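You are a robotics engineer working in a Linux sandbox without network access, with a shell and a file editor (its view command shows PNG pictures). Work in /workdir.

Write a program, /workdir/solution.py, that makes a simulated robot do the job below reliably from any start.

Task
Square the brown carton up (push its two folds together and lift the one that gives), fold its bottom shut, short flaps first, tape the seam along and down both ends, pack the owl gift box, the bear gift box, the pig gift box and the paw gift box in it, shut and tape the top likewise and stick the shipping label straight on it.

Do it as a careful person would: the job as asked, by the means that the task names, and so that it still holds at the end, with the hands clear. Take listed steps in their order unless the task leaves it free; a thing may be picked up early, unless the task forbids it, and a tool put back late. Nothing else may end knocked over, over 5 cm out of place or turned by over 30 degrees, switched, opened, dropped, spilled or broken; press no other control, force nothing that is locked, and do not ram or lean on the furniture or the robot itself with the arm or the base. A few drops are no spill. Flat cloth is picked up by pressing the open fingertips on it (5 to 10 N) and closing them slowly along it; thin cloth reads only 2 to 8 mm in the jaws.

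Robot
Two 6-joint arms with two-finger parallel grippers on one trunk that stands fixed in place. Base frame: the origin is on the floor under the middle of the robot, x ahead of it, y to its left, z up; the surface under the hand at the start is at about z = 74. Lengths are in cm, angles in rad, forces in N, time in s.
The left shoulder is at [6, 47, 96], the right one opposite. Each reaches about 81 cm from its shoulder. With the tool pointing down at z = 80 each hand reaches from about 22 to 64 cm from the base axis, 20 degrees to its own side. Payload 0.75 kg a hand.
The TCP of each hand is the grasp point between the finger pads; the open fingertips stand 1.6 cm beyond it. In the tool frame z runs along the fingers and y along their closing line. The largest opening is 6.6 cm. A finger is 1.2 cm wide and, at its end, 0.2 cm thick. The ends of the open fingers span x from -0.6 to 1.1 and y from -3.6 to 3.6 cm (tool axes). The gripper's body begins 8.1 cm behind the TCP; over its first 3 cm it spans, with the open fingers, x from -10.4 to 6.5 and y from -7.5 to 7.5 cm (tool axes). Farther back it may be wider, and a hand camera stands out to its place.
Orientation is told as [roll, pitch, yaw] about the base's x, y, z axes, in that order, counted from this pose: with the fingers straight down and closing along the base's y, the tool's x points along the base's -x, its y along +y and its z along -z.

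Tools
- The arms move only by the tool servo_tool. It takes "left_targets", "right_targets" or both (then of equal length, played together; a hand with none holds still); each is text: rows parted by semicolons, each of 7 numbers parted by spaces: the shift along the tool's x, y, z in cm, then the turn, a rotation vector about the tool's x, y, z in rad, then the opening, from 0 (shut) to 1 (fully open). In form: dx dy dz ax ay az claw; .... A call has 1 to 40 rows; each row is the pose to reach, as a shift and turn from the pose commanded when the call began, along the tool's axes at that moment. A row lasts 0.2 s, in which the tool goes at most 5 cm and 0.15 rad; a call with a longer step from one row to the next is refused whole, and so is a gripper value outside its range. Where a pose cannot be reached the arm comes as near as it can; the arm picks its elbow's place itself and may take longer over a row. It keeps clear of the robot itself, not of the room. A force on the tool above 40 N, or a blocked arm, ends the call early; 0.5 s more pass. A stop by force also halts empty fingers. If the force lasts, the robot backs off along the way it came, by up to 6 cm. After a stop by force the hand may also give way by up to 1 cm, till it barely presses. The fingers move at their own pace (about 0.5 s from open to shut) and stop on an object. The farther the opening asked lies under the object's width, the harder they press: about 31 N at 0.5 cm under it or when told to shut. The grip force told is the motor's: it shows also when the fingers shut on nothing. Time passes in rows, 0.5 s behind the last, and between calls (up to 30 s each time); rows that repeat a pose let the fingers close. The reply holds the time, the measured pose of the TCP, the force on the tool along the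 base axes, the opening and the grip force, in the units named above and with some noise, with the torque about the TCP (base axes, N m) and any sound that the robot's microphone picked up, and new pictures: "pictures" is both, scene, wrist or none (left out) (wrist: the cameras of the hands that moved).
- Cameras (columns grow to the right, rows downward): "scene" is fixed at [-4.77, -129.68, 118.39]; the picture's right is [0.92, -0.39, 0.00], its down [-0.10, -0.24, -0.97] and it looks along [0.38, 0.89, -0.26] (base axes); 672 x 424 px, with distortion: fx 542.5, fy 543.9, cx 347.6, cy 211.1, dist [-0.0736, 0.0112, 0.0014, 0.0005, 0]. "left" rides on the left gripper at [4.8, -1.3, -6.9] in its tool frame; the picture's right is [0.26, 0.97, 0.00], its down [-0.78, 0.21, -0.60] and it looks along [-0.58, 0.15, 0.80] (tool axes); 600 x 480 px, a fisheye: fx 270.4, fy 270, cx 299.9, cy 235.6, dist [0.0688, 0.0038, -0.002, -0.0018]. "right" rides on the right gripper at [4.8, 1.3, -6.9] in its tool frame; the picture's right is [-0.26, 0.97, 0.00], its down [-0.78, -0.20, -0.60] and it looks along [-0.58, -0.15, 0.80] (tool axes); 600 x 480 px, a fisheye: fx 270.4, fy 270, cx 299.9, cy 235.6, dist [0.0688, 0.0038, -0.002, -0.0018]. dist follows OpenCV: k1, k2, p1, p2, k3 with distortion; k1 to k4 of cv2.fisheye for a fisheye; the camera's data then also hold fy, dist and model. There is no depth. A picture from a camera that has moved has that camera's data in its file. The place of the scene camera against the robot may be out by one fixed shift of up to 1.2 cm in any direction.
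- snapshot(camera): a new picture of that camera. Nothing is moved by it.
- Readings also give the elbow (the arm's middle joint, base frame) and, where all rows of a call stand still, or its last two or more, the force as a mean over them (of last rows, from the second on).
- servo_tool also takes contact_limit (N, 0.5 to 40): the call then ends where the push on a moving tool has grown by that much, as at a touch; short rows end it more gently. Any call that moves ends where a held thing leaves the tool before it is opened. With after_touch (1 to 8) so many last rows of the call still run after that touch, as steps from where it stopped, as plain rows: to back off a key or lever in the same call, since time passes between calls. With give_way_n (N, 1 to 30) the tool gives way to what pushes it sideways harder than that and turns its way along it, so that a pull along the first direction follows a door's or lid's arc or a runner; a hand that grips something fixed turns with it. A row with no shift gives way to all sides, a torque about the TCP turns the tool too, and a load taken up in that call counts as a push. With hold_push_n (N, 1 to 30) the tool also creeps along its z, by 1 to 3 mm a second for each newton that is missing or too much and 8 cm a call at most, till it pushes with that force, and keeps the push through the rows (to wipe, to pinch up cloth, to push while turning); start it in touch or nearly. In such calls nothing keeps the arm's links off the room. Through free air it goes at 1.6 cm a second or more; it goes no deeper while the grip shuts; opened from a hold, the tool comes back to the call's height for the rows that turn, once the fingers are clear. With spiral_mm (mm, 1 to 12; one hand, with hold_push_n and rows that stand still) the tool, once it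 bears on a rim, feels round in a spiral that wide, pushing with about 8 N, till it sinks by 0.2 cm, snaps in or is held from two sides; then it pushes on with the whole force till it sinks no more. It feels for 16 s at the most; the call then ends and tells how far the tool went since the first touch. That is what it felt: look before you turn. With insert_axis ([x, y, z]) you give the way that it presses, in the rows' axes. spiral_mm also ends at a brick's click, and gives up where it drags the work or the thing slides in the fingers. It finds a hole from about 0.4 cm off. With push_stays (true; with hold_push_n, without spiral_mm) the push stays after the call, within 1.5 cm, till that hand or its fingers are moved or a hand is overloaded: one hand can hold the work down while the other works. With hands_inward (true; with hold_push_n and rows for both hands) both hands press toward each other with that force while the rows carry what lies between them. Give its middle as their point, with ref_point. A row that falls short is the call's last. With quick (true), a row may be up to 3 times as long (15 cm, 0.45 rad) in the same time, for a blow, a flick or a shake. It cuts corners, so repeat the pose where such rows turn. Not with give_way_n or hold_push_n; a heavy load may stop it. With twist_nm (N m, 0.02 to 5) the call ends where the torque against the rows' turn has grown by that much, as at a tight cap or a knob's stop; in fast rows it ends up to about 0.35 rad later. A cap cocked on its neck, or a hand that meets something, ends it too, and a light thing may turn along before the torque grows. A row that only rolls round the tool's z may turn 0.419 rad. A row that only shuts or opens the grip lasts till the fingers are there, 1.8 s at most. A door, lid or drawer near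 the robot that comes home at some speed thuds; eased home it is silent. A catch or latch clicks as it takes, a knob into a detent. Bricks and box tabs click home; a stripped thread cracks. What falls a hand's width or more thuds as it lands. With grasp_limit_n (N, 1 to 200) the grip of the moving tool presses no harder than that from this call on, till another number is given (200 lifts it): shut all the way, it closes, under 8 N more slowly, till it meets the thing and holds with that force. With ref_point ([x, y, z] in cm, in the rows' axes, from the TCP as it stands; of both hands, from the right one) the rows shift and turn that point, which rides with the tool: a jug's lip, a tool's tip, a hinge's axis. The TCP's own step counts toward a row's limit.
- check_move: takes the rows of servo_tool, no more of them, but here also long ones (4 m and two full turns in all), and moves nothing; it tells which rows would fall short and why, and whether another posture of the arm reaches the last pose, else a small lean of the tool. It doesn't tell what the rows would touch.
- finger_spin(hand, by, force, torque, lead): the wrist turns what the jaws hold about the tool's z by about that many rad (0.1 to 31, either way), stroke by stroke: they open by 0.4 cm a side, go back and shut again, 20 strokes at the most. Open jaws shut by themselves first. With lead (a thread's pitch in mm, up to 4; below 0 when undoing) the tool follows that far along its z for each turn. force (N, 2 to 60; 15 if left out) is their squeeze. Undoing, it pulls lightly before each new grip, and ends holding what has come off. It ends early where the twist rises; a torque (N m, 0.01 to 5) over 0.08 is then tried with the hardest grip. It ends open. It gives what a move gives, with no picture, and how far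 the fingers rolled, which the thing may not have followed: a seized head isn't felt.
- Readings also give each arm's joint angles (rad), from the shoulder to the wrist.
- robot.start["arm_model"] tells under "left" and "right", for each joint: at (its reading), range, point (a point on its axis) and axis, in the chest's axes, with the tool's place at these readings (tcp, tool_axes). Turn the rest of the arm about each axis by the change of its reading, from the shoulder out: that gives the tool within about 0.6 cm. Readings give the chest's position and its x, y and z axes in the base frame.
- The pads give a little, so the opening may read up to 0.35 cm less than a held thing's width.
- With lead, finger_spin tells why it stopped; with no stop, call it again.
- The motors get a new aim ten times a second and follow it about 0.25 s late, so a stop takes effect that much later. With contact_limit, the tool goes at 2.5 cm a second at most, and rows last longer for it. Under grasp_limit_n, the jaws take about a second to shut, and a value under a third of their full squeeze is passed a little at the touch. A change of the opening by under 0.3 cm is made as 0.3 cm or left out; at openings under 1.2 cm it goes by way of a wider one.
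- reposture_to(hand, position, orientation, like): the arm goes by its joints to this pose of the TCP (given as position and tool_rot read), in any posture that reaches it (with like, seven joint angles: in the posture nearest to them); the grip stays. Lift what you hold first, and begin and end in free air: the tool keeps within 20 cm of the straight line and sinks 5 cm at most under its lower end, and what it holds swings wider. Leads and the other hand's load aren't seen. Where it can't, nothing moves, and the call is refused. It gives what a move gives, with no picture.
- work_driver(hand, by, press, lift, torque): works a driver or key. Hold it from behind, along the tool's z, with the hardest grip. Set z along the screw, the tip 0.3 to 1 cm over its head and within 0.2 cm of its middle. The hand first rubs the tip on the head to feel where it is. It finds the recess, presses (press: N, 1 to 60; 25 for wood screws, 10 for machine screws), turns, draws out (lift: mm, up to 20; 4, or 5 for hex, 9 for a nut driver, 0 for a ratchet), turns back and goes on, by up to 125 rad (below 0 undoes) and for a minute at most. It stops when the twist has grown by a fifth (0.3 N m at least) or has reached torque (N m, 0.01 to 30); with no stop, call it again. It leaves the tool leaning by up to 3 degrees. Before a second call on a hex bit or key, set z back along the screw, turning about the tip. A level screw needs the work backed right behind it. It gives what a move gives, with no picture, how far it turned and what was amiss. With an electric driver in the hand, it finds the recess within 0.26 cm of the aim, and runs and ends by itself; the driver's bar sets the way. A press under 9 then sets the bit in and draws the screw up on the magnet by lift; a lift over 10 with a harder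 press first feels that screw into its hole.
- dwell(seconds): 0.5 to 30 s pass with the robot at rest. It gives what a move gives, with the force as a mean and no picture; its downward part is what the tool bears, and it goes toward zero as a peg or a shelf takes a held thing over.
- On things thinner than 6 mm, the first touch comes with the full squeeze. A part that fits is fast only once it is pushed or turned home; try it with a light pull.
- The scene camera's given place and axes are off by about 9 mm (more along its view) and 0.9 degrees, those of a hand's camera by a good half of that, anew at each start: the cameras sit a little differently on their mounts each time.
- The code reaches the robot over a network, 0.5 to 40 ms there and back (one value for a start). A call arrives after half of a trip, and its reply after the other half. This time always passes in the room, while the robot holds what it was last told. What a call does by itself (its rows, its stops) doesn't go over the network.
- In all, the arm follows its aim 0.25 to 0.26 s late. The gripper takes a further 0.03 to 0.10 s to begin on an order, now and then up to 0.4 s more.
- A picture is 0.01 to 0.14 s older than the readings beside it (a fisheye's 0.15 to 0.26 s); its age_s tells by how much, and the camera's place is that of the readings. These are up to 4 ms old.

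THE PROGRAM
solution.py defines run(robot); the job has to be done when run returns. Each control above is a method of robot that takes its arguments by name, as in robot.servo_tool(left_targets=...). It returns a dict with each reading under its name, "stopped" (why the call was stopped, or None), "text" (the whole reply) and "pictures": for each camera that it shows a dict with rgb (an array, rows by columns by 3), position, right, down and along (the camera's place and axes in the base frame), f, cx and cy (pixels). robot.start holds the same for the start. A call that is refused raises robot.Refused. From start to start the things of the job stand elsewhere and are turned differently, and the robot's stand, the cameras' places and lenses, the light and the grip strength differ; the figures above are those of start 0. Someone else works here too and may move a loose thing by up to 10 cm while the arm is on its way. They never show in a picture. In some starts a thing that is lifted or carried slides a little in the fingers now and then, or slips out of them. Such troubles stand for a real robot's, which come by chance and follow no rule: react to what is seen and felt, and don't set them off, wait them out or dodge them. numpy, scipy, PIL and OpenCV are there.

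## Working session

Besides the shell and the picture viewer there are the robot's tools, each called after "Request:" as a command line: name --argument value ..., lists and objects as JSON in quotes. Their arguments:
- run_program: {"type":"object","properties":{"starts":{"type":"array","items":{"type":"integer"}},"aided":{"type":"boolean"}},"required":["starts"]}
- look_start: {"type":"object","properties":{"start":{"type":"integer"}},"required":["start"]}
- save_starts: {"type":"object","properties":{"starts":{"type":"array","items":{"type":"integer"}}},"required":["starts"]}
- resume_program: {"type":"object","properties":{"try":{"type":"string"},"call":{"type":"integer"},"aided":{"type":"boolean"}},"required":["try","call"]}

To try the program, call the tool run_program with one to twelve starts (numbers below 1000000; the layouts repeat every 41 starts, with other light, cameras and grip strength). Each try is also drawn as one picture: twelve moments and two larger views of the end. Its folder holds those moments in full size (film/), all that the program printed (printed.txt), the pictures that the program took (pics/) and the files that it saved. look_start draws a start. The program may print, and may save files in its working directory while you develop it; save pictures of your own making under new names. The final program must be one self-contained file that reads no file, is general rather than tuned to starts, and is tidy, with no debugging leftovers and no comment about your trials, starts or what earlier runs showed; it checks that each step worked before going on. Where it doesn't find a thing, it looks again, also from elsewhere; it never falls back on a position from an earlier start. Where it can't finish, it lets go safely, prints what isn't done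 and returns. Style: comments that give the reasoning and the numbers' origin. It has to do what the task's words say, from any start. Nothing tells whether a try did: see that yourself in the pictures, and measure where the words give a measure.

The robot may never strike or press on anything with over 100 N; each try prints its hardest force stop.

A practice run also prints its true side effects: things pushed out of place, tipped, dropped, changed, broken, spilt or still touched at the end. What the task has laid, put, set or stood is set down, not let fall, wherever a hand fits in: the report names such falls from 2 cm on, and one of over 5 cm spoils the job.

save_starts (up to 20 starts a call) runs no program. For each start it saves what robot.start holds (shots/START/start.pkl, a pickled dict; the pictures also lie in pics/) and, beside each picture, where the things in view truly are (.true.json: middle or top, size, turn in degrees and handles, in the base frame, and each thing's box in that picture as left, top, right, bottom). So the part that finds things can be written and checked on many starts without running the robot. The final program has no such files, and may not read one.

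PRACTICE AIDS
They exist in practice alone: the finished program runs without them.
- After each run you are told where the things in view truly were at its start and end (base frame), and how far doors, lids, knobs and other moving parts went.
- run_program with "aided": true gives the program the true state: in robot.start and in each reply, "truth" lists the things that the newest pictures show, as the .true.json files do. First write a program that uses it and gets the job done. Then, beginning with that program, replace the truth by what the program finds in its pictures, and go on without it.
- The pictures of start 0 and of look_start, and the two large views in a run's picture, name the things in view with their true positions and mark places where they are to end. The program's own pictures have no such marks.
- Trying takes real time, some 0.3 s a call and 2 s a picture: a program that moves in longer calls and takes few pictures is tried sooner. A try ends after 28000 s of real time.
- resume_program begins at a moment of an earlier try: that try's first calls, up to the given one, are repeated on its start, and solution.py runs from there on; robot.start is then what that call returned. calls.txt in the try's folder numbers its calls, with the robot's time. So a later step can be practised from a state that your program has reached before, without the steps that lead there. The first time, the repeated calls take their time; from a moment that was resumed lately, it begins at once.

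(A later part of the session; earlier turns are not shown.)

Request:
run_program --starts '[73,74,75,76,79,57,111,101]'

```text
start 73: the program ran to its end; ended at 1423 s after 638 calls; force stops 0; side effects: none; picture: runs/108_start73/film.png
truly, at the start (base frame, cm): brown carton middle [44.0, -13.2, 74.2], turned -105.0 degrees; owl gift box middle [29.4, 28.1, 76.1], turned -77.0 degrees; brown carton inside top [39.7, -12.0, 82.3], turned -105.0 degrees; bear gift box middle [34.5, 17.8, 75.6], turned -171.0 degrees; pig gift box middle [44.9, 10.6, 75.7], turned -3.0 degrees; paw gift box middle [35.1, 5.8, 75.4], turned -30.0 degrees; shipping label middle [53.0, 15.3, 81.5], turned -94.0 degrees; label feeder middle [55.6, 15.2, 77.7], turned -94.0 degrees; brown carton left bottom flap middle [36.3, -8.0, 74.8], turned to 0.0 degrees (shut 90.0, open 0.0); brown carton left wall middle [44.8, -10.3, 74.8], turned to 2.0 degrees (shut 90.0, open 0.0); brown carton front bottom flap middle [35.2, -10.8, 74.2], turned to 0.0 degrees (shut 90.0, open 0.0); brown carton back bottom flap middle [31.0, -26.2, 75.1], turned to 0.0 degrees (shut 90.0, open 0.0); brown carton left top flap middle [53.2, -12.6, 74.8], turned to 0.0 degrees (shut 90.0, open 0.0); brown carton right bottom flap middle [30.6, -29.3, 74.5], turned to -0.0 degrees (shut 90.0, open 0.0); brown carton back wall middle [39.8, -28.6, 75.1], turned to 178.0 degrees (shut 90.0, open 0.0); brown carton front top flap middle [52.8, -15.6, 74.2], turned to 0.0 degrees (shut 90.0, open 0.0)
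truly, at the end (base frame, cm): brown carton middle [30.9, -16.8, 79.2], turned 142.0 degrees; shipping label middle [37.8, -7.1, 84.5], turned -128.0 degrees; brown carton front top flap middle [33.4, -13.5, 84.3], turned to 90.4 degrees (shut 90.0, open 0.0); red tape gun middle [45.2, -53.6, 76.9], turned 6.0 degrees; brown carton back top flap middle [38.1, -6.8, 84.3], turned to 90.6 degrees (shut 90.0, open 0.0); brown carton right top flap middle [30.1, -5.7, 83.3], turned to 98.4 degrees (shut 90.0, open 0.0)
truly, parts that move: brown carton left bottom flap turns from 90 (shut) to 0 (open) degrees: 0 at the start, 0 to 151.6 on the way, 89.8 at the end; brown carton left wall turns from 90 (shut) to 0 (open) degrees: 2 at the start, 2 to 135 on the way, 88.5 at the end; brown carton front bottom flap turns from 90 (shut) to 0 (open) degrees: 0 at the start, -36.2 to 90.5 on the way, 90.1 at the end; brown carton back bottom flap turns from 90 (shut) to 0 (open) degrees: 0 at the start, -37 to 90.5 on the way, 90.1 at the end; brown carton left top flap turns from 90 (shut) to 0 (open) degrees: 0 at the start, -43.5 to 155.9 on the way, 95.1 at the end; brown carton right bottom flap turns from 90 (shut) to 0 (open) degrees: -0 at the start, -0 to 152.4 on the way, 89.8 at the end; brown carton back wall turns from 90 (shut) to 0 (open) degrees: 178 at the start, 45 to 178 on the way, 91.5 at the end; brown carton front top flap turns from 90 (shut) to 0 (open) degrees: 0 at the start, -79.5 to 90.5 on the way, 90.4 at the end
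Done.

start 74: the program ran to its end; ended at 1440 s after 650 calls; force stops 0; side effects: none; picture: runs/108_start74/film.png
truly, at the start (base frame, cm): brown carton middle [44.2, -8.0, 74.2], turned -87.0 degrees; owl gift box middle [47.0, 10.3, 76.1], turned -109.0 degrees; brown carton inside top [39.8, -8.2, 82.3], turned -87.0 degrees; bear gift box middle [46.1, 27.2, 75.6], turned -94.0 degrees; pig gift box middle [33.8, 32.4, 75.7], turned -167.0 degrees; paw gift box middle [35.0, 10.5, 75.4], turned -122.0 degrees; shipping label middle [56.9, 24.3, 81.5], turned -97.0 degrees; brown carton left bottom flap middle [35.4, -5.4, 74.8], turned to 0.0 degrees (shut 90.0, open 0.0); label feeder middle [59.5, 24.0, 77.7], turned -97.0 degrees; brown carton front bottom flap middle [35.1, -8.4, 74.2], turned to 0.0 degrees (shut 90.0, open 0.0); brown carton left wall middle [44.1, -5.0, 74.8], turned to 2.0 degrees (shut 90.0, open 0.0); brown carton back bottom flap middle [35.8, -24.4, 75.1], turned to 0.0 degrees (shut 90.0, open 0.0); brown carton left top flap middle [52.8, -4.6, 74.8], turned to 0.0 degrees (shut 90.0, open 0.0); brown carton back wall middle [45.0, -24.0, 75.1], turned to 178.0 degrees (shut 90.0, open 0.0); brown carton front top flap middle [53.4, -7.6, 74.2], turned to 0.0 degrees (shut 90.0, open 0.0); brown carton right bottom flap middle [36.4, -27.4, 74.5], turned to -0.0 degrees (shut 90.0, open 0.0)
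truly, at the end (base frame, cm): brown carton middle [31.9, -15.7, 79.2], turned 142.0 degrees; shipping label middle [38.9, -6.4, 84.5], turned -128.0 degrees; brown carton front top flap middle [34.4, -12.5, 84.3], turned to 90.7 degrees (shut 90.0, open 0.0); brown carton left top flap middle [42.5, -13.6, 83.4], turned to 97.5 degrees (shut 90.0, open 0.0); little owl middle [36.5, 56.0, 75.9], turned -90.0 degrees; brown carton left wall middle [45.7, -16.0, 79.2], turned to 89.3 degrees (shut 90.0, open 0.0); picket fence middle [44.5, 57.5, 75.9], turned -90.0 degrees; brown carton back top flap middle [39.3, -5.8, 84.3], turned to 90.7 degrees (shut 90.0, open 0.0); brown carton right top flap middle [31.2, -4.7, 83.4], turned to 98.0 degrees (shut 90.0, open 0.0); picket fence middle [52.0, 56.0, 75.9], turned -90.0 degrees; label feeder middle [59.5, 24.0, 77.7], turned -97.0 degrees; red tape gun middle [58.8, -46.4, 76.9], turned -7.0 degrees
truly, parts that move: brown carton left bottom flap turns from 90 (shut) to 0 (open) degrees: 0 at the start, 0 to 151.4 on the way, 89.8 at the end; brown carton front bottom flap turns from 90 (shut) to 0 (open) degrees: 0 at the start, -49.6 to 90.4 on the way, 90 at the end; brown carton left wall turns from 90 (shut) to 0 (open) degrees: 2 at the start, 2 to 135 on the way, 89.3 at the end; brown carton back bottom flap turns from 90 (shut) to 0 (open) degrees: 0 at the start, -32.5 to 90.5 on the way, 90 at the end; brown carton left top flap turns from 90 (shut) to 0 (open) degrees: 0 at the start, -43.7 to 157.5 on the way, 97.5 at the end; brown carton back wall turns from 90 (shut) to 0 (open) degrees: 178 at the start, 45 to 178 on the way, 90.7 at the end; brown carton front top flap turns from 90 (shut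) to 0 (open) degrees: 0 at the start, -76.9 to 90.8 on the way, 90.7 at the end; brown carton right bottom flap turns from 90 (shut) to 0 (open) degrees: -0 at the start, -0 to 152.3 on the way, 89.8 at the end
Could not pack the pig gift box: the pig box is not under the hand
Done.

start 75: the program ran to its end; ended at 1187 s after 494 calls; force stops 0; side effects: none; picture: runs/108_start75/film.png
truly, at the start (base frame, cm): brown carton middle [41.6, -28.7, 74.2], turned -105.0 degrees; owl gift box middle [39.9, 6.5, 76.1], turned -14.0 degrees; brown carton inside top [37.3, -27.6, 82.3], turned -105.0 degrees; bear gift box middle [27.9, 12.7, 75.6], turned -168.0 degrees; pig gift box middle [34.7, -6.2, 75.7], turned -81.0 degrees; paw gift box middle [25.6, -9.5, 75.4], turned -159.0 degrees; shipping label middle [53.8, -4.6, 81.5], turned -117.0 degrees; brown carton back bottom flap middle [28.6, -41.8, 75.1], turned to 0.0 degrees (shut 90.0, open 0.0); brown carton back wall middle [37.5, -44.2, 75.1], turned to 178.0 degrees (shut 90.0, open 0.0); brown carton right bottom flap middle [28.2, -44.8, 74.5], turned to -0.0 degrees (shut 90.0, open 0.0); brown carton right wall middle [36.7, -47.1, 74.5], turned to 2.0 degrees (shut 90.0, open 0.0); brown carton back top flap middle [46.3, -46.5, 75.1], turned to 0.0 degrees (shut 90.0, open 0.0); brown carton front bottom flap middle [32.7, -26.4, 74.2], turned to 0.0 degrees (shut 90.0, open 0.0); brown carton right top flap middle [45.1, -49.3, 74.5], turned to -0.0 degrees (shut 90.0, open 0.0); brown carton left bottom flap middle [33.9, -23.5, 74.8], turned to 0.0 degrees (shut 90.0, open 0.0); brown carton left wall middle [42.3, -25.8, 74.8], turned to 2.0 degrees (shut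 90.0, open 0.0)
truly, at the end (base frame, cm): brown carton middle [48.0, -17.2, 87.1], turned 93.0 degrees; brown carton inside top [39.8, -17.6, 91.6], turned 93.0 degrees; shipping label middle [54.0, -4.2, 81.5], turned -119.0 degrees; red tape gun middle [46.3, -84.8, 76.7], turned 41.0 degrees; brown carton right bottom flap middle [39.3, -10.2, 91.6], turned to 92.4 degrees (shut 90.0, open 0.0); brown carton front bottom flap middle [44.7, -17.4, 94.6], turned to 53.7 degrees (shut 90.0, open 0.0); brown carton right wall middle [39.3, -6.1, 87.1], turned to 87.9 degrees (shut 90.0, open 0.0); brown carton back bottom flap middle [31.1, -17.4, 96.3], turned to -6.9 degrees (shut 90.0, open 0.0); brown carton right top flap middle [39.3, -6.1, 78.4], turned to -0.1 degrees (shut 90.0, open 0.0); brown carton left bottom flap middle [40.2, -24.4, 91.5], turned to 93.6 degrees (shut 90.0, open 0.0); brown carton back wall middle [31.6, -17.4, 87.1], turned to 92.1 degrees (shut 90.0, open 0.0); label feeder middle [56.2, -5.4, 77.7], turned -119.0 degrees; brown carton front top flap middle [47.4, -17.2, 78.0], turned to 6.9 degrees (shut 90.0, open 0.0); brown carton left wall middle [40.2, -28.5, 87.1], turned to 87.9 degrees (shut 90.0, open 0.0); brown carton back top flap middle [31.6, -17.4, 78.0], turned to 0.5 degrees (shut 90.0, open 0.0); brown carton left top flap middle [40.2, -28.5, 78.4], turned to -0.4 degrees (shut 90.0, open 0.0)
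truly, parts that move: brown carton back bottom flap turns from 90 (shut) to 0 (open) degrees: 0 at the start, -31 to 0 on the way, -6.9 at the end; brown carton back wall turns from 90 (shut) to 0 (open) degrees: 178 at the start, 45 to 178 on the way, 92.1 at the end; brown carton right bottom flap turns from 90 (shut) to 0 (open) degrees: -0 at the start, -0 to 152 on the way, 92.4 at the end; brown carton right wall turns from 90 (shut) to 0 (open) degrees: 2 at the start, 2 to 135 on the way, 87.9 at the end; brown carton back top flap turns from 90 (shut) to 0 (open) degrees: 0 at the start, -5.4 to 1.5 on the way, 0.5 at the end; brown carton front bottom flap turns from 90 (shut) to 0 (open) degrees: 0 at the start, -46.2 to 90.9 on the way, 53.7 at the end; brown carton right top flap turns from 90 (shut) to 0 (open) degrees: -0 at the start, -0.1 to -0 on the way, -0.1 at the end; brown carton left bottom flap turns from 90 (shut) to 0 (open) degrees: 0 at the start, 0 to 153.6 on the way, 93.6 at the end
Could not make room: the pig box is not under the hand
Could not fold the long bottom flaps: a flap is jammed
Could not tape the bottom: the tape has not stuck all along
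Could not tape the bottom: left hand out of reach, approached as far as the arm can
Could not tape the bottom: stopped in row 4 (right hand): the arm was blocked; the commanded pose is now the measured one
Not done: tape the bottom; turn it over; open its top; pack the owl gift box; pack the pig gift box; pack the paw gift box; pack the bear gift box; fold the short top flaps; fold the long top flaps; tape the top; take the label; lay the label on; press the label down; put the gun back

start 76: the program ran to its end; ended at 745 s after 325 calls; force stops 0; side effects: pk gun is still touched; picture: runs/108_start76/film.png
truly, at the start (base frame, cm): brown carton middle [40.6, -16.8, 74.2], turned -107.0 degrees; owl gift box middle [45.9, 8.1, 76.1], turned -102.0 degrees; brown carton inside top [36.3, -15.5, 82.3], turned -107.0 degrees; bear gift box middle [34.1, 23.6, 75.6], turned -51.0 degrees; pig gift box middle [51.1, 23.3, 75.7], turned -128.0 degrees; paw gift box middle [33.7, 9.6, 75.4], turned -150.0 degrees; shipping label middle [58.4, 5.1, 81.5], turned -71.0 degrees; brown carton left wall middle [41.5, -13.9, 74.8], turned to 2.0 degrees (shut 90.0, open 0.0); brown carton back wall middle [35.9, -32.1, 75.1], turned to 178.0 degrees (shut 90.0, open 0.0); brown carton left top flap middle [49.8, -16.5, 74.8], turned to 0.0 degrees (shut 90.0, open 0.0); brown carton front top flap middle [49.3, -19.5, 74.2], turned to 0.0 degrees (shut 90.0, open 0.0); brown carton back top flap middle [44.6, -34.8, 75.1], turned to 0.0 degrees (shut 90.0, open 0.0); brown carton left bottom flap middle [33.1, -11.3, 74.8], turned to 0.0 degrees (shut 90.0, open 0.0); brown carton front bottom flap middle [31.8, -14.1, 74.2], turned to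 0.0 degrees (shut 90.0, open 0.0); brown carton back bottom flap middle [27.1, -29.4, 75.1], turned to 0.0 degrees (shut 90.0, open 0.0); label feeder middle [60.8, 6.0, 77.7], turned -71.0 degrees
truly, at the end (base frame, cm): brown carton middle [42.6, -4.1, 87.1], turned 140.0 degrees; owl gift box middle [62.1, 42.2, 76.1], turned -79.0 degrees; brown carton inside top [37.3, -10.4, 91.6], turned 140.0 degrees; bear gift box middle [53.5, 35.7, 75.6], turned -60.0 degrees; pig gift box middle [51.1, 23.3, 75.7], turned -128.0 degrees; paw gift box middle [41.9, 32.0, 75.4], turned -149.0 degrees; shipping label middle [58.4, 5.1, 81.5], turned -71.0 degrees; red tape gun middle [27.8, -40.5, 103.0], turned -168.0 degrees; brown carton right bottom flap middle [31.5, -5.7, 91.6], turned to 92.6 degrees (shut 90.0, open 0.0); brown carton right wall middle [28.5, -3.0, 87.1], turned to 87.6 degrees (shut 90.0, open 0.0); brown carton back bottom flap middle [34.2, -13.1, 92.2], turned to 90.3 degrees (shut 90.0, open 0.0); brown carton front bottom flap middle [40.0, -7.2, 92.2], turned to 90.4 degrees (shut 90.0, open 0.0); brown carton back wall middle [31.6, -16.2, 87.1], turned to 92.4 degrees (shut 90.0, open 0.0); brown carton right top flap middle [28.5, -3.0, 78.4], turned to -0.0 degrees (shut 90.0, open 0.0); brown carton front top flap middle [42.5, -4.2, 78.0], turned to 1.5 degrees (shut 90.0, open 0.0); brown carton back top flap middle [31.6, -16.2, 78.0], turned to 0.0 degrees (shut 90.0, open 0.0)
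truly, parts that move: brown carton left wall turns from 90 (shut) to 0 (open) degrees: 2 at the start, 2 to 135 on the way, 87.6 at the end; brown carton back wall turns from 90 (shut) to 0 (open) degrees: 178 at the start, 45 to 178 on the way, 92.4 at the end; brown carton left top flap turns from 90 (shut) to 0 (open) degrees: 0 at the start, 0 to 1.1 on the way, 1 at the end; brown carton front top flap turns from 90 (shut) to 0 (open) degrees: 0 at the start, -1.9 to 3 on the way, 1.5 at the end; brown carton back top flap turns from 90 (shut) to 0 (open) degrees: 0 at the start, -1.3 to 3.5 on the way, 0 at the end; brown carton left bottom flap turns from 90 (shut) to 0 (open) degrees: 0 at the start, 0 to 151.6 on the way, 92.3 at the end; brown carton front bottom flap turns from 90 (shut) to 0 (open) degrees: 0 at the start, -50.8 to 90.4 on the way, 90.4 at the end; brown carton back bottom flap turns from 90 (shut) to 0 (open) degrees: 0 at the start, -31.6 to 90.4 on the way, 90.3 at the end
Could not make room: the bear box is not under the hand
Could not put the gun back: right hand out of reach, approached as far as the arm can
Could not tape the bottom: the tape has not stuck all along
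Not done: tape the bottom; turn it over; open its top; pack the owl gift box; pack the pig gift box; pack the paw gift box; pack the bear gift box; fold the short top flaps; fold the long top flaps; tape the top; take the label; lay the label on; press the label down; put the gun back

start 79: the program ran to its end; ended at 1696 s after 746 calls; force stops 0; side effects: none; picture: runs/108_start79/film.png
truly, at the start (base frame, cm): brown carton middle [43.9, -25.3, 74.2], turned -66.0 degrees; owl gift box middle [35.9, 6.4, 76.1], turned 92.0 degrees; brown carton inside top [39.8, -27.1, 82.3], turned -66.0 degrees; bear gift box middle [37.4, 18.9, 75.6], turned -31.0 degrees; pig gift box middle [45.7, -6.9, 75.7], turned 44.0 degrees; paw gift box middle [43.7, 5.3, 75.4], turned 110.0 degrees; shipping label middle [60.1, 3.2, 81.5], turned -108.0 degrees; brown carton left bottom flap middle [34.7, -26.2, 74.8], turned to 0.0 degrees (shut 90.0, open 0.0); brown carton front bottom flap middle [35.6, -29.1, 74.2], turned to 0.0 degrees (shut 90.0, open 0.0); brown carton left wall middle [42.6, -22.6, 74.8], turned to 2.0 degrees (shut 90.0, open 0.0); brown carton back bottom flap middle [42.2, -43.6, 75.1], turned to 0.0 degrees (shut 90.0, open 0.0); brown carton back wall middle [50.5, -39.9, 75.1], turned to 178.0 degrees (shut 90.0, open 0.0); brown carton right bottom flap middle [43.8, -46.2, 74.5], turned to -0.0 degrees (shut 90.0, open 0.0); brown carton left top flap middle [50.6, -18.9, 74.8], turned to 0.0 degrees (shut 90.0, open 0.0); brown carton front top flap middle [52.2, -21.5, 74.2], turned to 0.0 degrees (shut 90.0, open 0.0); label feeder middle [62.5, 2.3, 77.7], turned -108.0 degrees
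truly, at the end (base frame, cm): brown carton middle [31.4, -16.5, 79.2], turned 142.0 degrees; shipping label middle [38.4, -7.1, 84.5], turned -127.0 degrees; little owl middle [36.5, 41.0, 75.9], turned -90.0 degrees; brown carton front top flap middle [33.9, -13.2, 84.3], turned to 90.4 degrees (shut 90.0, open 0.0); picket fence middle [44.5, 42.5, 75.9], turned -90.0 degrees; brown carton left top flap middle [41.8, -14.3, 83.7], turned to 92.5 degrees (shut 90.0, open 0.0); brown carton left wall middle [45.1, -16.7, 79.2], turned to 88.2 degrees (shut 90.0, open 0.0); picket fence middle [52.0, 41.0, 75.9], turned -90.0 degrees; brown carton back top flap middle [38.5, -6.4, 84.3], turned to 90.4 degrees (shut 90.0, open 0.0); brown carton right top flap middle [30.7, -5.4, 83.7], turned to 92.6 degrees (shut 90.0, open 0.0); cottage roof middle [56.0, 55.5, 78.3], turned -90.0 degrees; red tape gun middle [51.9, -59.9, 76.9], turned 26.0 degrees
truly, parts that move: brown carton left bottom flap turns from 90 (shut) to 0 (open) degrees: 0 at the start, 0 to 151.1 on the way, 89.7 at the end; brown carton front bottom flap turns from 90 (shut) to 0 (open) degrees: 0 at the start, -53.3 to 90.4 on the way, 90 at the end; brown carton left wall turns from 90 (shut) to 0 (open) degrees: 2 at the start, 2 to 135 on the way, 88.2 at the end; brown carton back bottom flap turns from 90 (shut) to 0 (open) degrees: 0 at the start, -36.3 to 90.5 on the way, 90 at the end; brown carton back wall turns from 90 (shut) to 0 (open) degrees: 178 at the start, 45 to 178 on the way, 91.8 at the end; brown carton right bottom flap turns from 90 (shut) to 0 (open) degrees: -0 at the start, -0 to 152.9 on the way, 89.7 at the end; brown carton left top flap turns from 90 (shut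) to 0 (open) degrees: 0 at the start, -45.6 to 151.6 on the way, 92.5 at the end; brown carton front top flap turns from 90 (shut) to 0 (open) degrees: 0 at the start, -25.2 to 90.5 on the way, 90.4 at the end
Could not make room: the pig box is not under the hand
Could not fold the long top flaps: the long flaps spring open
Done.

start 57: the program ran to its end; ended at 1417 s after 646 calls; force stops 0; side effects: none; picture: runs/108_start57/film.png
truly, at the start (base frame, cm): brown carton middle [40.6, -7.4, 74.2], turned -103.0 degrees; owl gift box middle [35.8, 28.1, 76.1], turned -113.0 degrees; brown carton inside top [36.3, -6.4, 82.3], turned -103.0 degrees; bear gift box middle [26.8, 28.5, 75.6], turned -78.0 degrees; pig gift box middle [41.0, 12.7, 75.7], turned -110.0 degrees; paw gift box middle [31.7, 13.3, 75.4], turned -90.0 degrees; shipping label middle [48.9, 24.8, 81.5], turned -59.0 degrees; label feeder middle [51.1, 26.2, 77.7], turned -59.0 degrees; brown carton left bottom flap middle [32.8, -2.5, 74.8], turned to 0.0 degrees (shut 90.0, open 0.0); brown carton front bottom flap middle [31.7, -5.3, 74.2], turned to 0.0 degrees (shut 90.0, open 0.0); brown carton left wall middle [41.3, -4.5, 74.8], turned to 2.0 degrees (shut 90.0, open 0.0); brown carton back bottom flap middle [28.1, -20.9, 75.1], turned to 0.0 degrees (shut 90.0, open 0.0); brown carton back wall middle [37.0, -23.0, 75.1], turned to 178.0 degrees (shut 90.0, open 0.0); brown carton left top flap middle [49.8, -6.5, 74.8], turned to 0.0 degrees (shut 90.0, open 0.0); brown carton front top flap middle [49.5, -9.5, 74.2], turned to 0.0 degrees (shut 90.0, open 0.0); brown carton right bottom flap middle [27.8, -23.9, 74.5], turned to -0.0 degrees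 (shut 90.0, open 0.0)
truly, at the end (base frame, cm): brown carton middle [31.8, -15.9, 79.2], turned 142.0 degrees; shipping label middle [38.7, -6.1, 84.5], turned -128.0 degrees; brown carton front top flap middle [34.3, -12.7, 84.3], turned to 90.5 degrees (shut 90.0, open 0.0); brown carton left top flap middle [42.3, -13.8, 83.4], turned to 96.7 degrees (shut 90.0, open 0.0); label feeder middle [51.1, 26.2, 77.7], turned -59.0 degrees; brown carton left wall middle [45.5, -16.3, 79.2], turned to 89.0 degrees (shut 90.0, open 0.0); little owl middle [31.5, 61.0, 75.9], turned -90.0 degrees; red tape gun middle [52.3, -43.9, 76.9], turned 12.0 degrees; brown carton back top flap middle [39.1, -6.1, 84.3], turned to 90.7 degrees (shut 90.0, open 0.0); brown carton right top flap middle [31.1, -4.9, 83.3], turned to 98.9 degrees (shut 90.0, open 0.0); picket fence middle [39.5, 62.5, 75.9], turned -90.0 degrees; picket fence middle [47.0, 61.0, 75.9], turned -90.0 degrees
truly, parts that move: brown carton left bottom flap turns from 90 (shut) to 0 (open) degrees: 0 at the start, 0 to 151.9 on the way, 89.8 at the end; brown carton front bottom flap turns from 90 (shut) to 0 (open) degrees: 0 at the start, -42 to 90.5 on the way, 90.1 at the end; brown carton left wall turns from 90 (shut) to 0 (open) degrees: 2 at the start, 2 to 135 on the way, 89 at the end; brown carton back bottom flap turns from 90 (shut) to 0 (open) degrees: 0 at the start, -37.7 to 90.6 on the way, 90.2 at the end; brown carton back wall turns from 90 (shut) to 0 (open) degrees: 178 at the start, 45 to 178 on the way, 91 at the end; brown carton left top flap turns from 90 (shut) to 0 (open) degrees: 0 at the start, -43.4 to 158.5 on the way, 96.7 at the end; brown carton front top flap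 turns from 90 (shut) to 0 (open) degrees: 0 at the start, -78.3 to 90.7 on the way, 90.5 at the end; brown carton right bottom flap turns from 90 (shut) to 0 (open) degrees: -0 at the start, -0 to 152.1 on the way, 89.9 at the end
Could not pack the pig gift box: stopped in row 8 (left hand): the held thing left the tool; the commanded pose is now the measured one
Done.

start 111: the program ran to its end; ended at 1761 s after 779 calls; force stops 1, the hardest at 42 N; side effects: none; picture: runs/108_start111/film.png
truly, at the start (base frame, cm): owl gift box middle [45.0, 12.1, 76.1], turned 97.0 degrees; brown carton inside top [46.3, -18.4, 82.3], turned -91.0 degrees; bear gift box middle [33.8, 18.9, 75.6], turned 46.0 degrees; pig gift box middle [44.3, -0.7, 75.7], turned -83.0 degrees; paw gift box middle [35.7, -1.0, 75.4], turned -113.0 degrees; shipping label middle [55.1, 4.2, 81.5], turned -76.0 degrees; brown carton front bottom flap middle [41.6, -18.3, 74.2], turned to 0.0 degrees (shut 90.0, open 0.0); brown carton left bottom flap middle [42.1, -15.3, 74.8], turned to 0.0 degrees (shut 90.0, open 0.0); brown carton back bottom flap middle [41.4, -34.3, 75.1], turned to 0.0 degrees (shut 90.0, open 0.0); brown carton right bottom flap middle [41.8, -37.3, 74.5], turned to -0.0 degrees (shut 90.0, open 0.0); brown carton left wall middle [50.8, -15.4, 74.8], turned to 2.0 degrees (shut 90.0, open 0.0); brown carton back wall middle [50.5, -34.4, 75.1], turned to 178.0 degrees (shut 90.0, open 0.0); brown carton right wall middle [50.5, -37.5, 74.5], turned to 2.0 degrees (shut 90.0, open 0.0); brown carton left top flap middle [59.6, -15.5, 74.8], turned to 0.0 degrees (shut 90.0, open 0.0); brown carton front top flap middle [59.9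, -18.6, 74.2], turned to 0.0 degrees (shut 90.0, open 0.0); brown carton back top flap middle [59.7, -34.5, 75.1], turned to 0.0 degrees (shut 90.0, open 0.0)
truly, at the end (base frame, cm): brown carton middle [31.0, -16.0, 79.2], turned 140.0 degrees; shipping label middle [38.7, -6.6, 84.5], turned -127.0 degrees; little owl middle [36.5, 46.0, 75.9], turned -90.0 degrees; brown carton front top flap middle [33.7, -12.9, 84.3], turned to 90.4 degrees (shut 90.0, open 0.0); brown carton left top flap middle [41.4, -14.2, 83.5], turned to 95.6 degrees (shut 90.0, open 0.0); picket fence middle [44.5, 47.5, 75.9], turned -90.0 degrees; brown carton left wall middle [44.6, -16.7, 79.2], turned to 87.6 degrees (shut 90.0, open 0.0); picket fence middle [52.0, 46.0, 75.9], turned -90.0 degrees; brown carton back top flap middle [38.5, -6.2, 84.3], turned to 90.5 degrees (shut 90.0, open 0.0); brown carton right top flap middle [30.7, -4.8, 83.4], turned to 97.8 degrees (shut 90.0, open 0.0); cottage roof middle [56.0, 60.5, 78.3], turned -90.0 degrees
truly, parts that move: brown carton front bottom flap turns from 90 (shut) to 0 (open) degrees: 0 at the start, -47.4 to 90.3 on the way, 90 at the end; brown carton left bottom flap turns from 90 (shut) to 0 (open) degrees: 0 at the start, 0 to 151.6 on the way, 89.7 at the end; brown carton back bottom flap turns from 90 (shut) to 0 (open) degrees: 0 at the start, -35.5 to 90.4 on the way, 90 at the end; brown carton right bottom flap turns from 90 (shut) to 0 (open) degrees: -0 at the start, -0 to 144.6 on the way, 89.7 at the end; brown carton left wall turns from 90 (shut) to 0 (open) degrees: 2 at the start, 2 to 135 on the way, 87.6 at the end; brown carton back wall turns from 90 (shut) to 0 (open) degrees: 178 at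 the start, 45 to 178 on the way, 92.4 at the end; brown carton right wall turns from 90 (shut) to 0 (open) degrees: 2 at the start, 2 to 135 on the way, 87.6 at the end; brown carton left top flap turns from 90 (shut) to 0 (open) degrees: 0 at the start, -46.6 to 156.8 on the way, 95.6 at the end
Could not fold the short bottom flaps: stopped in row 22 (right hand): the force on the tool passed its limit at 42 N (the readings are from after the stop); the commanded pose is now the measured one
Done.

start 101: the program ran to its end; ended at 1293 s after 515 calls; force stops 0; side effects: none; picture: runs/108_start101/film.png
truly, at the start (base frame, cm): brown carton middle [46.5, -13.0, 74.2], turned -90.0 degrees; owl gift box middle [40.8, 17.5, 76.1], turned -82.0 degrees; brown carton inside top [42.0, -13.0, 82.3], turned -90.0 degrees; bear gift box middle [39.4, 27.8, 75.6], turned -79.0 degrees; pig gift box middle [49.0, 7.4, 75.7], turned 56.0 degrees; paw gift box middle [36.1, 7.4, 75.4], turned 85.0 degrees; shipping label middle [58.5, 11.5, 81.5], turned -90.0 degrees; brown carton front bottom flap middle [37.4, -13.0, 74.2], turned to 0.0 degrees (shut 90.0, open 0.0); brown carton back bottom flap middle [37.4, -29.0, 75.1], turned to 0.0 degrees (shut 90.0, open 0.0); brown carton left bottom flap middle [37.8, -10.0, 74.8], turned to 0.0 degrees (shut 90.0, open 0.0); brown carton back wall middle [46.5, -29.0, 75.1], turned to 178.0 degrees (shut 90.0, open 0.0); brown carton right bottom flap middle [37.7, -32.0, 74.5], turned to -0.0 degrees (shut 90.0, open 0.0); brown carton left wall middle [46.5, -10.0, 74.8], turned to 2.0 degrees (shut 90.0, open 0.0); brown carton right wall middle [46.5, -32.0, 74.5], turned to 2.0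 degrees (shut 90.0, open 0.0); brown carton front top flap middle [55.6, -13.0, 74.2], turned to 0.0 degrees (shut 90.0, open 0.0); brown carton left top flap middle [55.2, -10.0, 74.8], turned to 0.0 degrees (shut 90.0, open 0.0)
truly, at the end (base frame, cm): brown carton middle [36.4, 9.7, 87.1], turned 177.0 degrees; owl gift box middle [52.2, 27.9, 76.1], turned -79.0 degrees; brown carton inside top [36.0, 1.5, 91.6], turned 177.0 degrees; bear gift box middle [40.1, 32.1, 75.6], turned -80.0 degrees; paw gift box middle [60.5, 39.9, 75.4], turned 100.0 degrees; shipping label middle [58.5, 11.5, 81.5], turned -90.0 degrees; brown carton back bottom flap middle [35.7, -10.7, 92.3], turned to -89.1 degrees (shut 90.0, open 0.0); brown carton front bottom flap middle [36.3, 6.4, 94.6], turned to 53.6 degrees (shut 90.0, open 0.0); little owl middle [36.5, 51.0, 75.9], turned -90.0 degrees; brown carton back wall middle [35.9, -6.7, 87.1], turned to 88.7 degrees (shut 90.0, open 0.0); picket fence middle [44.5, 52.5, 75.9], turned -90.0 degrees; brown carton right bottom flap middle [29.1, 2.0, 91.6], turned to 93.0 degrees (shut 90.0, open 0.0); brown carton right wall middle [25.0, 2.1, 87.1], turned to 91.3 degrees (shut 90.0, open 0.0); red tape gun middle [51.8, -56.6, 76.9], turned 21.0 degrees; brown carton left bottom flap middle [43.3, 1.0, 91.5], turned to 94.7 degrees (shut 90.0, open 0.0); brown carton back top flap middle [35.9, -7.0, 78.0], turned to -4.4 degrees (shut 90.0, open 0.0)
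truly, parts that move: brown carton front bottom flap turns from 90 (shut) to 0 (open) degrees: 0 at the start, -49.7 to 90.6 on the way, 53.6 at the end; brown carton back bottom flap turns from 90 (shut) to 0 (open) degrees: 0 at the start, -137.1 to 0.1 on the way, -89.1 at the end; brown carton left bottom flap turns from 90 (shut) to 0 (open) degrees: 0 at the start, -2.2 to 155.6 on the way, 94.7 at the end; brown carton back wall turns from 90 (shut) to 0 (open) degrees: 178 at the start, 45 to 178 on the way, 88.7 at the end; brown carton right bottom flap turns from 90 (shut) to 0 (open) degrees: -0 at the start, -0 to 152.7 on the way, 93 at the end; brown carton left wall turns from 90 (shut) to 0 (open) degrees: 2 at the start, 2 to 135 on the way, 91.3 at the end; brown carton right wall turns from 90 (shut) to 0 (open) degrees: 2 at the start, 2 to 135 on the way, 91.3 at the end; brown carton front top flap turns from 90 (shut) to 0 (open) degrees: 0 at the start, 0 to 6.6 on the way, 1.2 at the end
Could not fold the short bottom flaps: there is no room for the hands at the carton
Could not tape the bottom: a pose is out of the right arm's reach
Could not tape the bottom: a pose is out of the right arm's reach
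Could not tape the bottom: a pose is out of the right arm's reach
Could not tape the bottom: a pose is out of the right arm's reach
Could not tape the bottom: a pose is out of the right arm's reach
Could not tape the bottom: a pose is out of the right arm's reach
Not done: tape the bottom; turn it over; open its top; pack the owl gift box; pack the pig gift box; pack the paw gift box; pack the bear gift box; fold the short top flaps; fold the long top flaps; tape the top; take the label; lay the label on; press the label down; put the gun back
```

```bash
cd /workdir && cp solution.py final_108.py; rm -rf p_bak15; cp -r p p_bak15; ls runs/108_start75; ls runs/108_start75/pics | wc -l; head -c 1500 runs/108_start75/calls.txt; df -h . | tail -1; cat d2.py | head -120
```

```text
calls.txt
film
film.png
pics
printed.txt
solution.py
310
1 0.1 s snapshot
2 0.1 s snapshot
3 0.2 s snapshot
4 1.5 s servo_tool
5 4.7 s servo_tool
6 5.7 s dwell
7 5.7 s snapshot
8 7.2 s servo_tool
9 8.2 s dwell
10 8.2 s snapshot
11 11.2 s servo_tool
12 13.7 s servo_tool
13 14.7 s dwell
14 14.7 s snapshot
15 16.3 s servo_tool
16 17.3 s dwell
17 17.3 s snapshot
18 19.9 s servo_tool
19 20.9 s dwell
20 20.9 s snapshot
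21 37.8 s servo_tool
22 38.8 s dwell
23 38.8 s snapshot
24 43.7 s servo_tool
25 44.7 s dwell
26 44.8 s snapshot
27 50.0 s servo_tool
28 51.0 s dwell
29 51.0 s snapshot
30 53.6 s servo_tool
31 54.6 s dwell
32 54.6 s snapshot
33 58.4 s servo_tool
34 59.4 s dwell
35 59.4 s snapshot
36 63.2 s servo_tool
37 64.2 s dwell
38 64.2 s snapshot
39 66.5 s servo_tool
40 67.5 s dwell
41 67.5 s snapshot
42 71.1 s servo_tool
43 72.1 s dwell
44 72.1 s snapshot
45 79.5 s servo_tool
46 80.5 s dwell
47 80.5 s snapshot
48 87.9 s servo_tool
49 93.2 s servo_tool
50 94.2 s dwell
51 94.2 s snapshot
52 96.8 s servo_tool
53 97.8 s dwell
54 97.8 s snapshot
55 100.5 s servo_tool
56 101.6 s dwell
57 101.6 s snapshot
58 103.7 s servo_tool
59 104.7 s dwell
60 104.7 s snapshot
61 109.3 s servo_tool
62 110.3 s dwell
63 110.3 s snapshot
64 115.1 s servo_tool
65 116.1 s dwell
66 116.1 s snapshot
67 120.1 s servo_tool
68 121.1 s dwell
69 121.1 s snapshot
70 123.9 s servo_tool
71 124.9 s dwell
72 124.9 s snapshot
73 128.2 s servo_tool
74 129.2 s dwell
75 129.2 s snapshot
76 165.0 s servo_tool
77 166.0 s dwell
78 166.0 s snapshot
79 166.0 s snapshot
80 167.7 s /dev/vda        252G  3.7G   78G   5% /
import pickle, glob, json, sys, os, time
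from PIL import Image
for _f in sorted(glob.glob('/workdir/p/[1-8]*.py')): exec(compile(open(_f).read(), _f, 'exec'))
np.set_printoptions(suppress=True, linewidth=200, precision=2)
def rdir(n=None):
    return sorted(glob.glob('/workdir/runs/*'))[-1] if n is None else glob.glob('/workdir/runs/%03d_start%s' % (n if isinstance(n, tuple) else (int(n), '*')))[0]
def picture(f):
    d = json.load(open(f[:-4] + '.json')); d['rgb'] = np.array(Image.open(f).convert('RGB')); return d
def load(f): return View(f[:-4].split('_')[-1], picture(f))
def shot(n):
    T = {}
    for f in glob.glob(f'/workdir/shots/{n}/pics/*.true.json'):
        for t in json.load(open(f))['things']: T[t['name']] = t
    return pickle.load(open(f'/workdir/shots/{n}/start.pkl', 'rb')), T
def sheet(ims, cols=3, w=600, names=None, out='/workdir/tmp/a.png'):
    o = []
    for k, im in enumerate(ims):
        name = str(names[k]) if names else ''
        if isinstance(im, str):
            name = name or os.path.basename(im)[:-4]
            f = im; im = np.array(Image.open(im).convert('RGB'))
            if f.endswith('left.png') or f.endswith('right.png'): im = im[::-1, ::-1]
        if im.ndim == 2: im = np.dstack([np.uint8(np.clip(im * 255., 0, 255))] * 3)
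        im = cv2.resize(np.ascontiguousarray(im), (w, int(im.shape[0] * w / im.shape[1])), interpolation=cv2.INTER_AREA if w < im.shape[1] else cv2.INTER_CUBIC)
        cv2.putText(im, name, (4, 14), 0, 0.45, (255, 255, 0), 1, cv2.LINE_AA)
        o.append(im)
    rows = [o[i:i + cols] for i in range(0, len(o), cols)]
    hs = [max(i.shape[0] for i in r) for r in rows]
    W = np.zeros((sum(hs), w * min(cols, len(o)), 3), np.uint8); y = 0
    for r, h in zip(rows, hs):
        for k, im in enumerate(r): W[y:y + im.shape[0], k * w:(k + 1) * w] = im
        y += h
    Image.fromarray(W).save(out)
exec(open('/workdir/truth.py').read())
def start_views(S):
    arms = np.vstack([Hand(s, S).bulk() for s in SIDES])
    return [View(c, S['pictures'][c], arms) for c in ('left', 'right', 'scene')]
def start_scene(n):
    f = f'/workdir/tmp/scene{n}.pkl'
    S, T = shot(n); sc = Scene()
    for k in (*GIFT_SIZES, 'feeder', 'flat'): sc.things[k.replace('flat', 'carton')] = true_thing(T, k)
    if os.path.exists(f):
        G, sc.edge, sc.bare = pickle.load(open(f, 'rb')); sc.things['gun'] = Gun(G); return S, sc
    V = start_views(S); v = V[2]
    # register the scene camera by the true boxes' pixels, then find the gun by its red parts
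    red = np.float32((v.colour[..., 0] > .65) & (v.colour[..., 1] > -.35))
    o = options(x=np.arange(20, 62, .7), y=np.arange(-80, -32, .7), a=np.arange(-30, 46, 3))
    P = np.vstack([lattice(np.linspace(-5.7, 6, 9), (-.9, .9), (-1.3, 1.5)), Gun.HUB + place(rz(np.arange(0, 360, 15)) @ at(3.3, 0, 2.8))])
    G = (at(o.x, o.y, 76.9) @ rz(o.a))[:, 0]
    s = np.concatenate([v.sample(cv2.GaussianBlur(red, (0, 0), 1.5), v.project(apply(g, P))).mean(1) for g in np.array_split(G, 8)])
    sc.things['gun'] = Gun(G[s.argmax()])
    map_table(sc, V)
    pickle.dump((G[s.argmax()], sc.edge, sc.bare), open(f, 'wb'))
    return S, sc
def draw(sc, extra=(), dots=None, k=2):
    im = np.dstack([np.where(sc.bare > 0, 255, 170)] * 3).astype(np.uint8)
    im[MAP_X[:, None] < np.polyval(sc.edge, MAP_Y)] = (200, 220, 255)
    im = cv2.resize(im[::-1, ::-1].copy(), None, fx=k / 2, fy=k / 2, interpolation=cv2.INTER_NEAREST)
    px = lambda P: np.int32(np.c_[(MAP_Y[-1] - P[:, 1]), (MAP_X[-1] - P[:, 0])] * k)
    if dots is not None:
        for p in px(dots): cv2.circle(im, tuple(map(int, p)), 0, (255, 120, 255))
    for col, bl in [((0, 0, 0), sc.blocks())] + [(c, t.blocks()) for c, t in zip([(255, 0, 0), (0, 160, 0), (0, 0, 255), (200, 120, 0)], extra)]:
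        for b in bl: cv2.polylines(im, [cv2.convexHull(px(apply(b.pose, lattice(*[(-h, h) for h in b.half]))))], True, col, 1)
    return im
def overlay(v, pose, dashes, blocks=(), col=(0, 255, 0), k=1, im=None):
    im = cv2.resize(v.rgb, None, fx=k, fy=k, interpolation=cv2.INTER_CUBIC) if im is None else im
    d = dashes[~hidden(place(pose), dashes.mean(1), blocks)]
    for a, b in (v.project(d, pose) + .5) * k - .5:
        cv2.line(im, tuple(np.int32(16 * a).tolist()), tuple(np.int32(16 * (a + .5 * (b - a))).tolist()), col, 1, cv2.LINE_AA, 4)
    return im
def pmap(f, xs):
    from multiprocessing import Pool
    with Pool(2) as p: return p.map(f, xs)
def old_log(r):
    """yields (n, reply, truth so far) of an experiment run"""
    T = {}
    for e in pickle.load(open(rdir(r) + '/log.pkl', 'rb')):
        t = e['reply'].get('truth') or []
        now = {x['name']: x for x in (t['things'] if isinstance(t, dict) else t)}
        T = {**T, **now}
        yield e['n'], e['reply'], T
def bare_bulk(reply): return np.vstack([Hand(s, reply).bulk() for s in SIDES])
import zlib
def log_of(r):
    d = rdir(r); L = pickle.load(open(d + '/log.pkl', 'rb'))
    if not os.path.exists(d + '/crc.pkl'):
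        pickle.dump({zlib.crc32(np.array(Image.open(f).convert('RGB')).tobytes()): f for f in glob.glob(d + '/pics/*.png')}, open(d + '/crc.pkl', 'wb'))
    F = pickle.load(open(d + '/crc.pkl', 'rb'))
    for s in L['shots']: s['file'] = F.get(s['crc'])
    return L
def eyes_of(n):
    S, T = shot(n); rig = Rig(SimpleNamespace(start=S), Scene()); E = Eyes(rig); E.views = [E.view(c, S) for c in (LEFT, RIGHT, 'scene')]; E.find_casts(); return E, T
def err(th, tr):
    if tr is None: return vec(0, 0, 0)
    per = 90 if isinstance(th, Gift) and th.half[0] == th.half[1] else th.PERIOD
    return vec(*(place(th.pose) - place(tr.pose))[:2], wrap(yaw(th.pose) - yaw(tr.pose), per))
SHAPES = {'carton': Flat(at(z=TABLE)), 'gun': Gun(at(z=TABLE + Gun.HEIGHT)), 'feeder': Feeder(at(z=TABLE + Feeder.HEIGHT)), **{name: Gift(at(z=TABLE + size[2] / 2), size) for name, size in GIFT_SIZES.items()}}
def show(v, *things, k=1, mask=None):
    im = cv2.resize(v.rgb if mask is None else np.uint8(v.rgb * (1 - .6 * mask[..., None]) + .6 * mask[..., None] * (255, 0, 255)), None, fx=k, fy=k, interpolation=cv2.INTER_CUBIC)
    for t, c in zip(things, [(0, 255, 0), (255, 0, 0), (0, 160, 255)] + [(255, 255, 0)] * 9):
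        if t is not None: overlay(v, v.pose, apply(t.pose, t.outline), t.blocks(), c, k, im)
    return im
def thaw(x):
    if not isinstance(x, tuple): return x
    if x[0] == 'Gift': return Gift(x[1]['pose'], 2 * x[1]['half'])
    t = object.__new__(globals()[x[0]]); vars(t).update(x[1]); return t
def job_at(r, k):
    L = log_of(r); S = L['states'][k]; n = int(rdir(r).split('start')[-1]) % 41
    job = Job(SimpleNamespace(Refused=KeyError, start=shot(min(n, 39))[0])); job.things.update({k: thaw(v) for k, v in S['things'].items()}); job.scene.edge, job.scene.bare = S['map']; job.eyes.mounts, job.eyes.casts = S['eyes']
    for k, v in S['job'].items(): setattr(job, k, thaw(v))
    for s, h in job.rig.hands.items(): vars(h).update(S['hands'][s])
    return job, L
def surveyed(r):
    """Eyes of a run just before calibration"""
    L = log_of(r); C = L['states']['cal']; F = pickle.load(open(rdir(r) + '/crc.pkl', 'rb'))
    E = object.__new__(Eyes); E.scene = Scene(); E.rig = Rig(SimpleNamespace(start=shot(0)[0]), E.scene); E.mounts = dict.fromkeys(MOUNT, np.zeros(6)); E.views = []
    for c, crc, reading, arms in C['views']:
        v = View(c, picture(F[crc]), arms); v.given, v.reading = v.pose, reading; E.views.append(v)
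    E.scene.things.update({k: thaw(v) for k, v in C['things'].items()}); E.casts = C.get('casts') or L['states'][1]['eyes'][1]
    return E, C['T']
```

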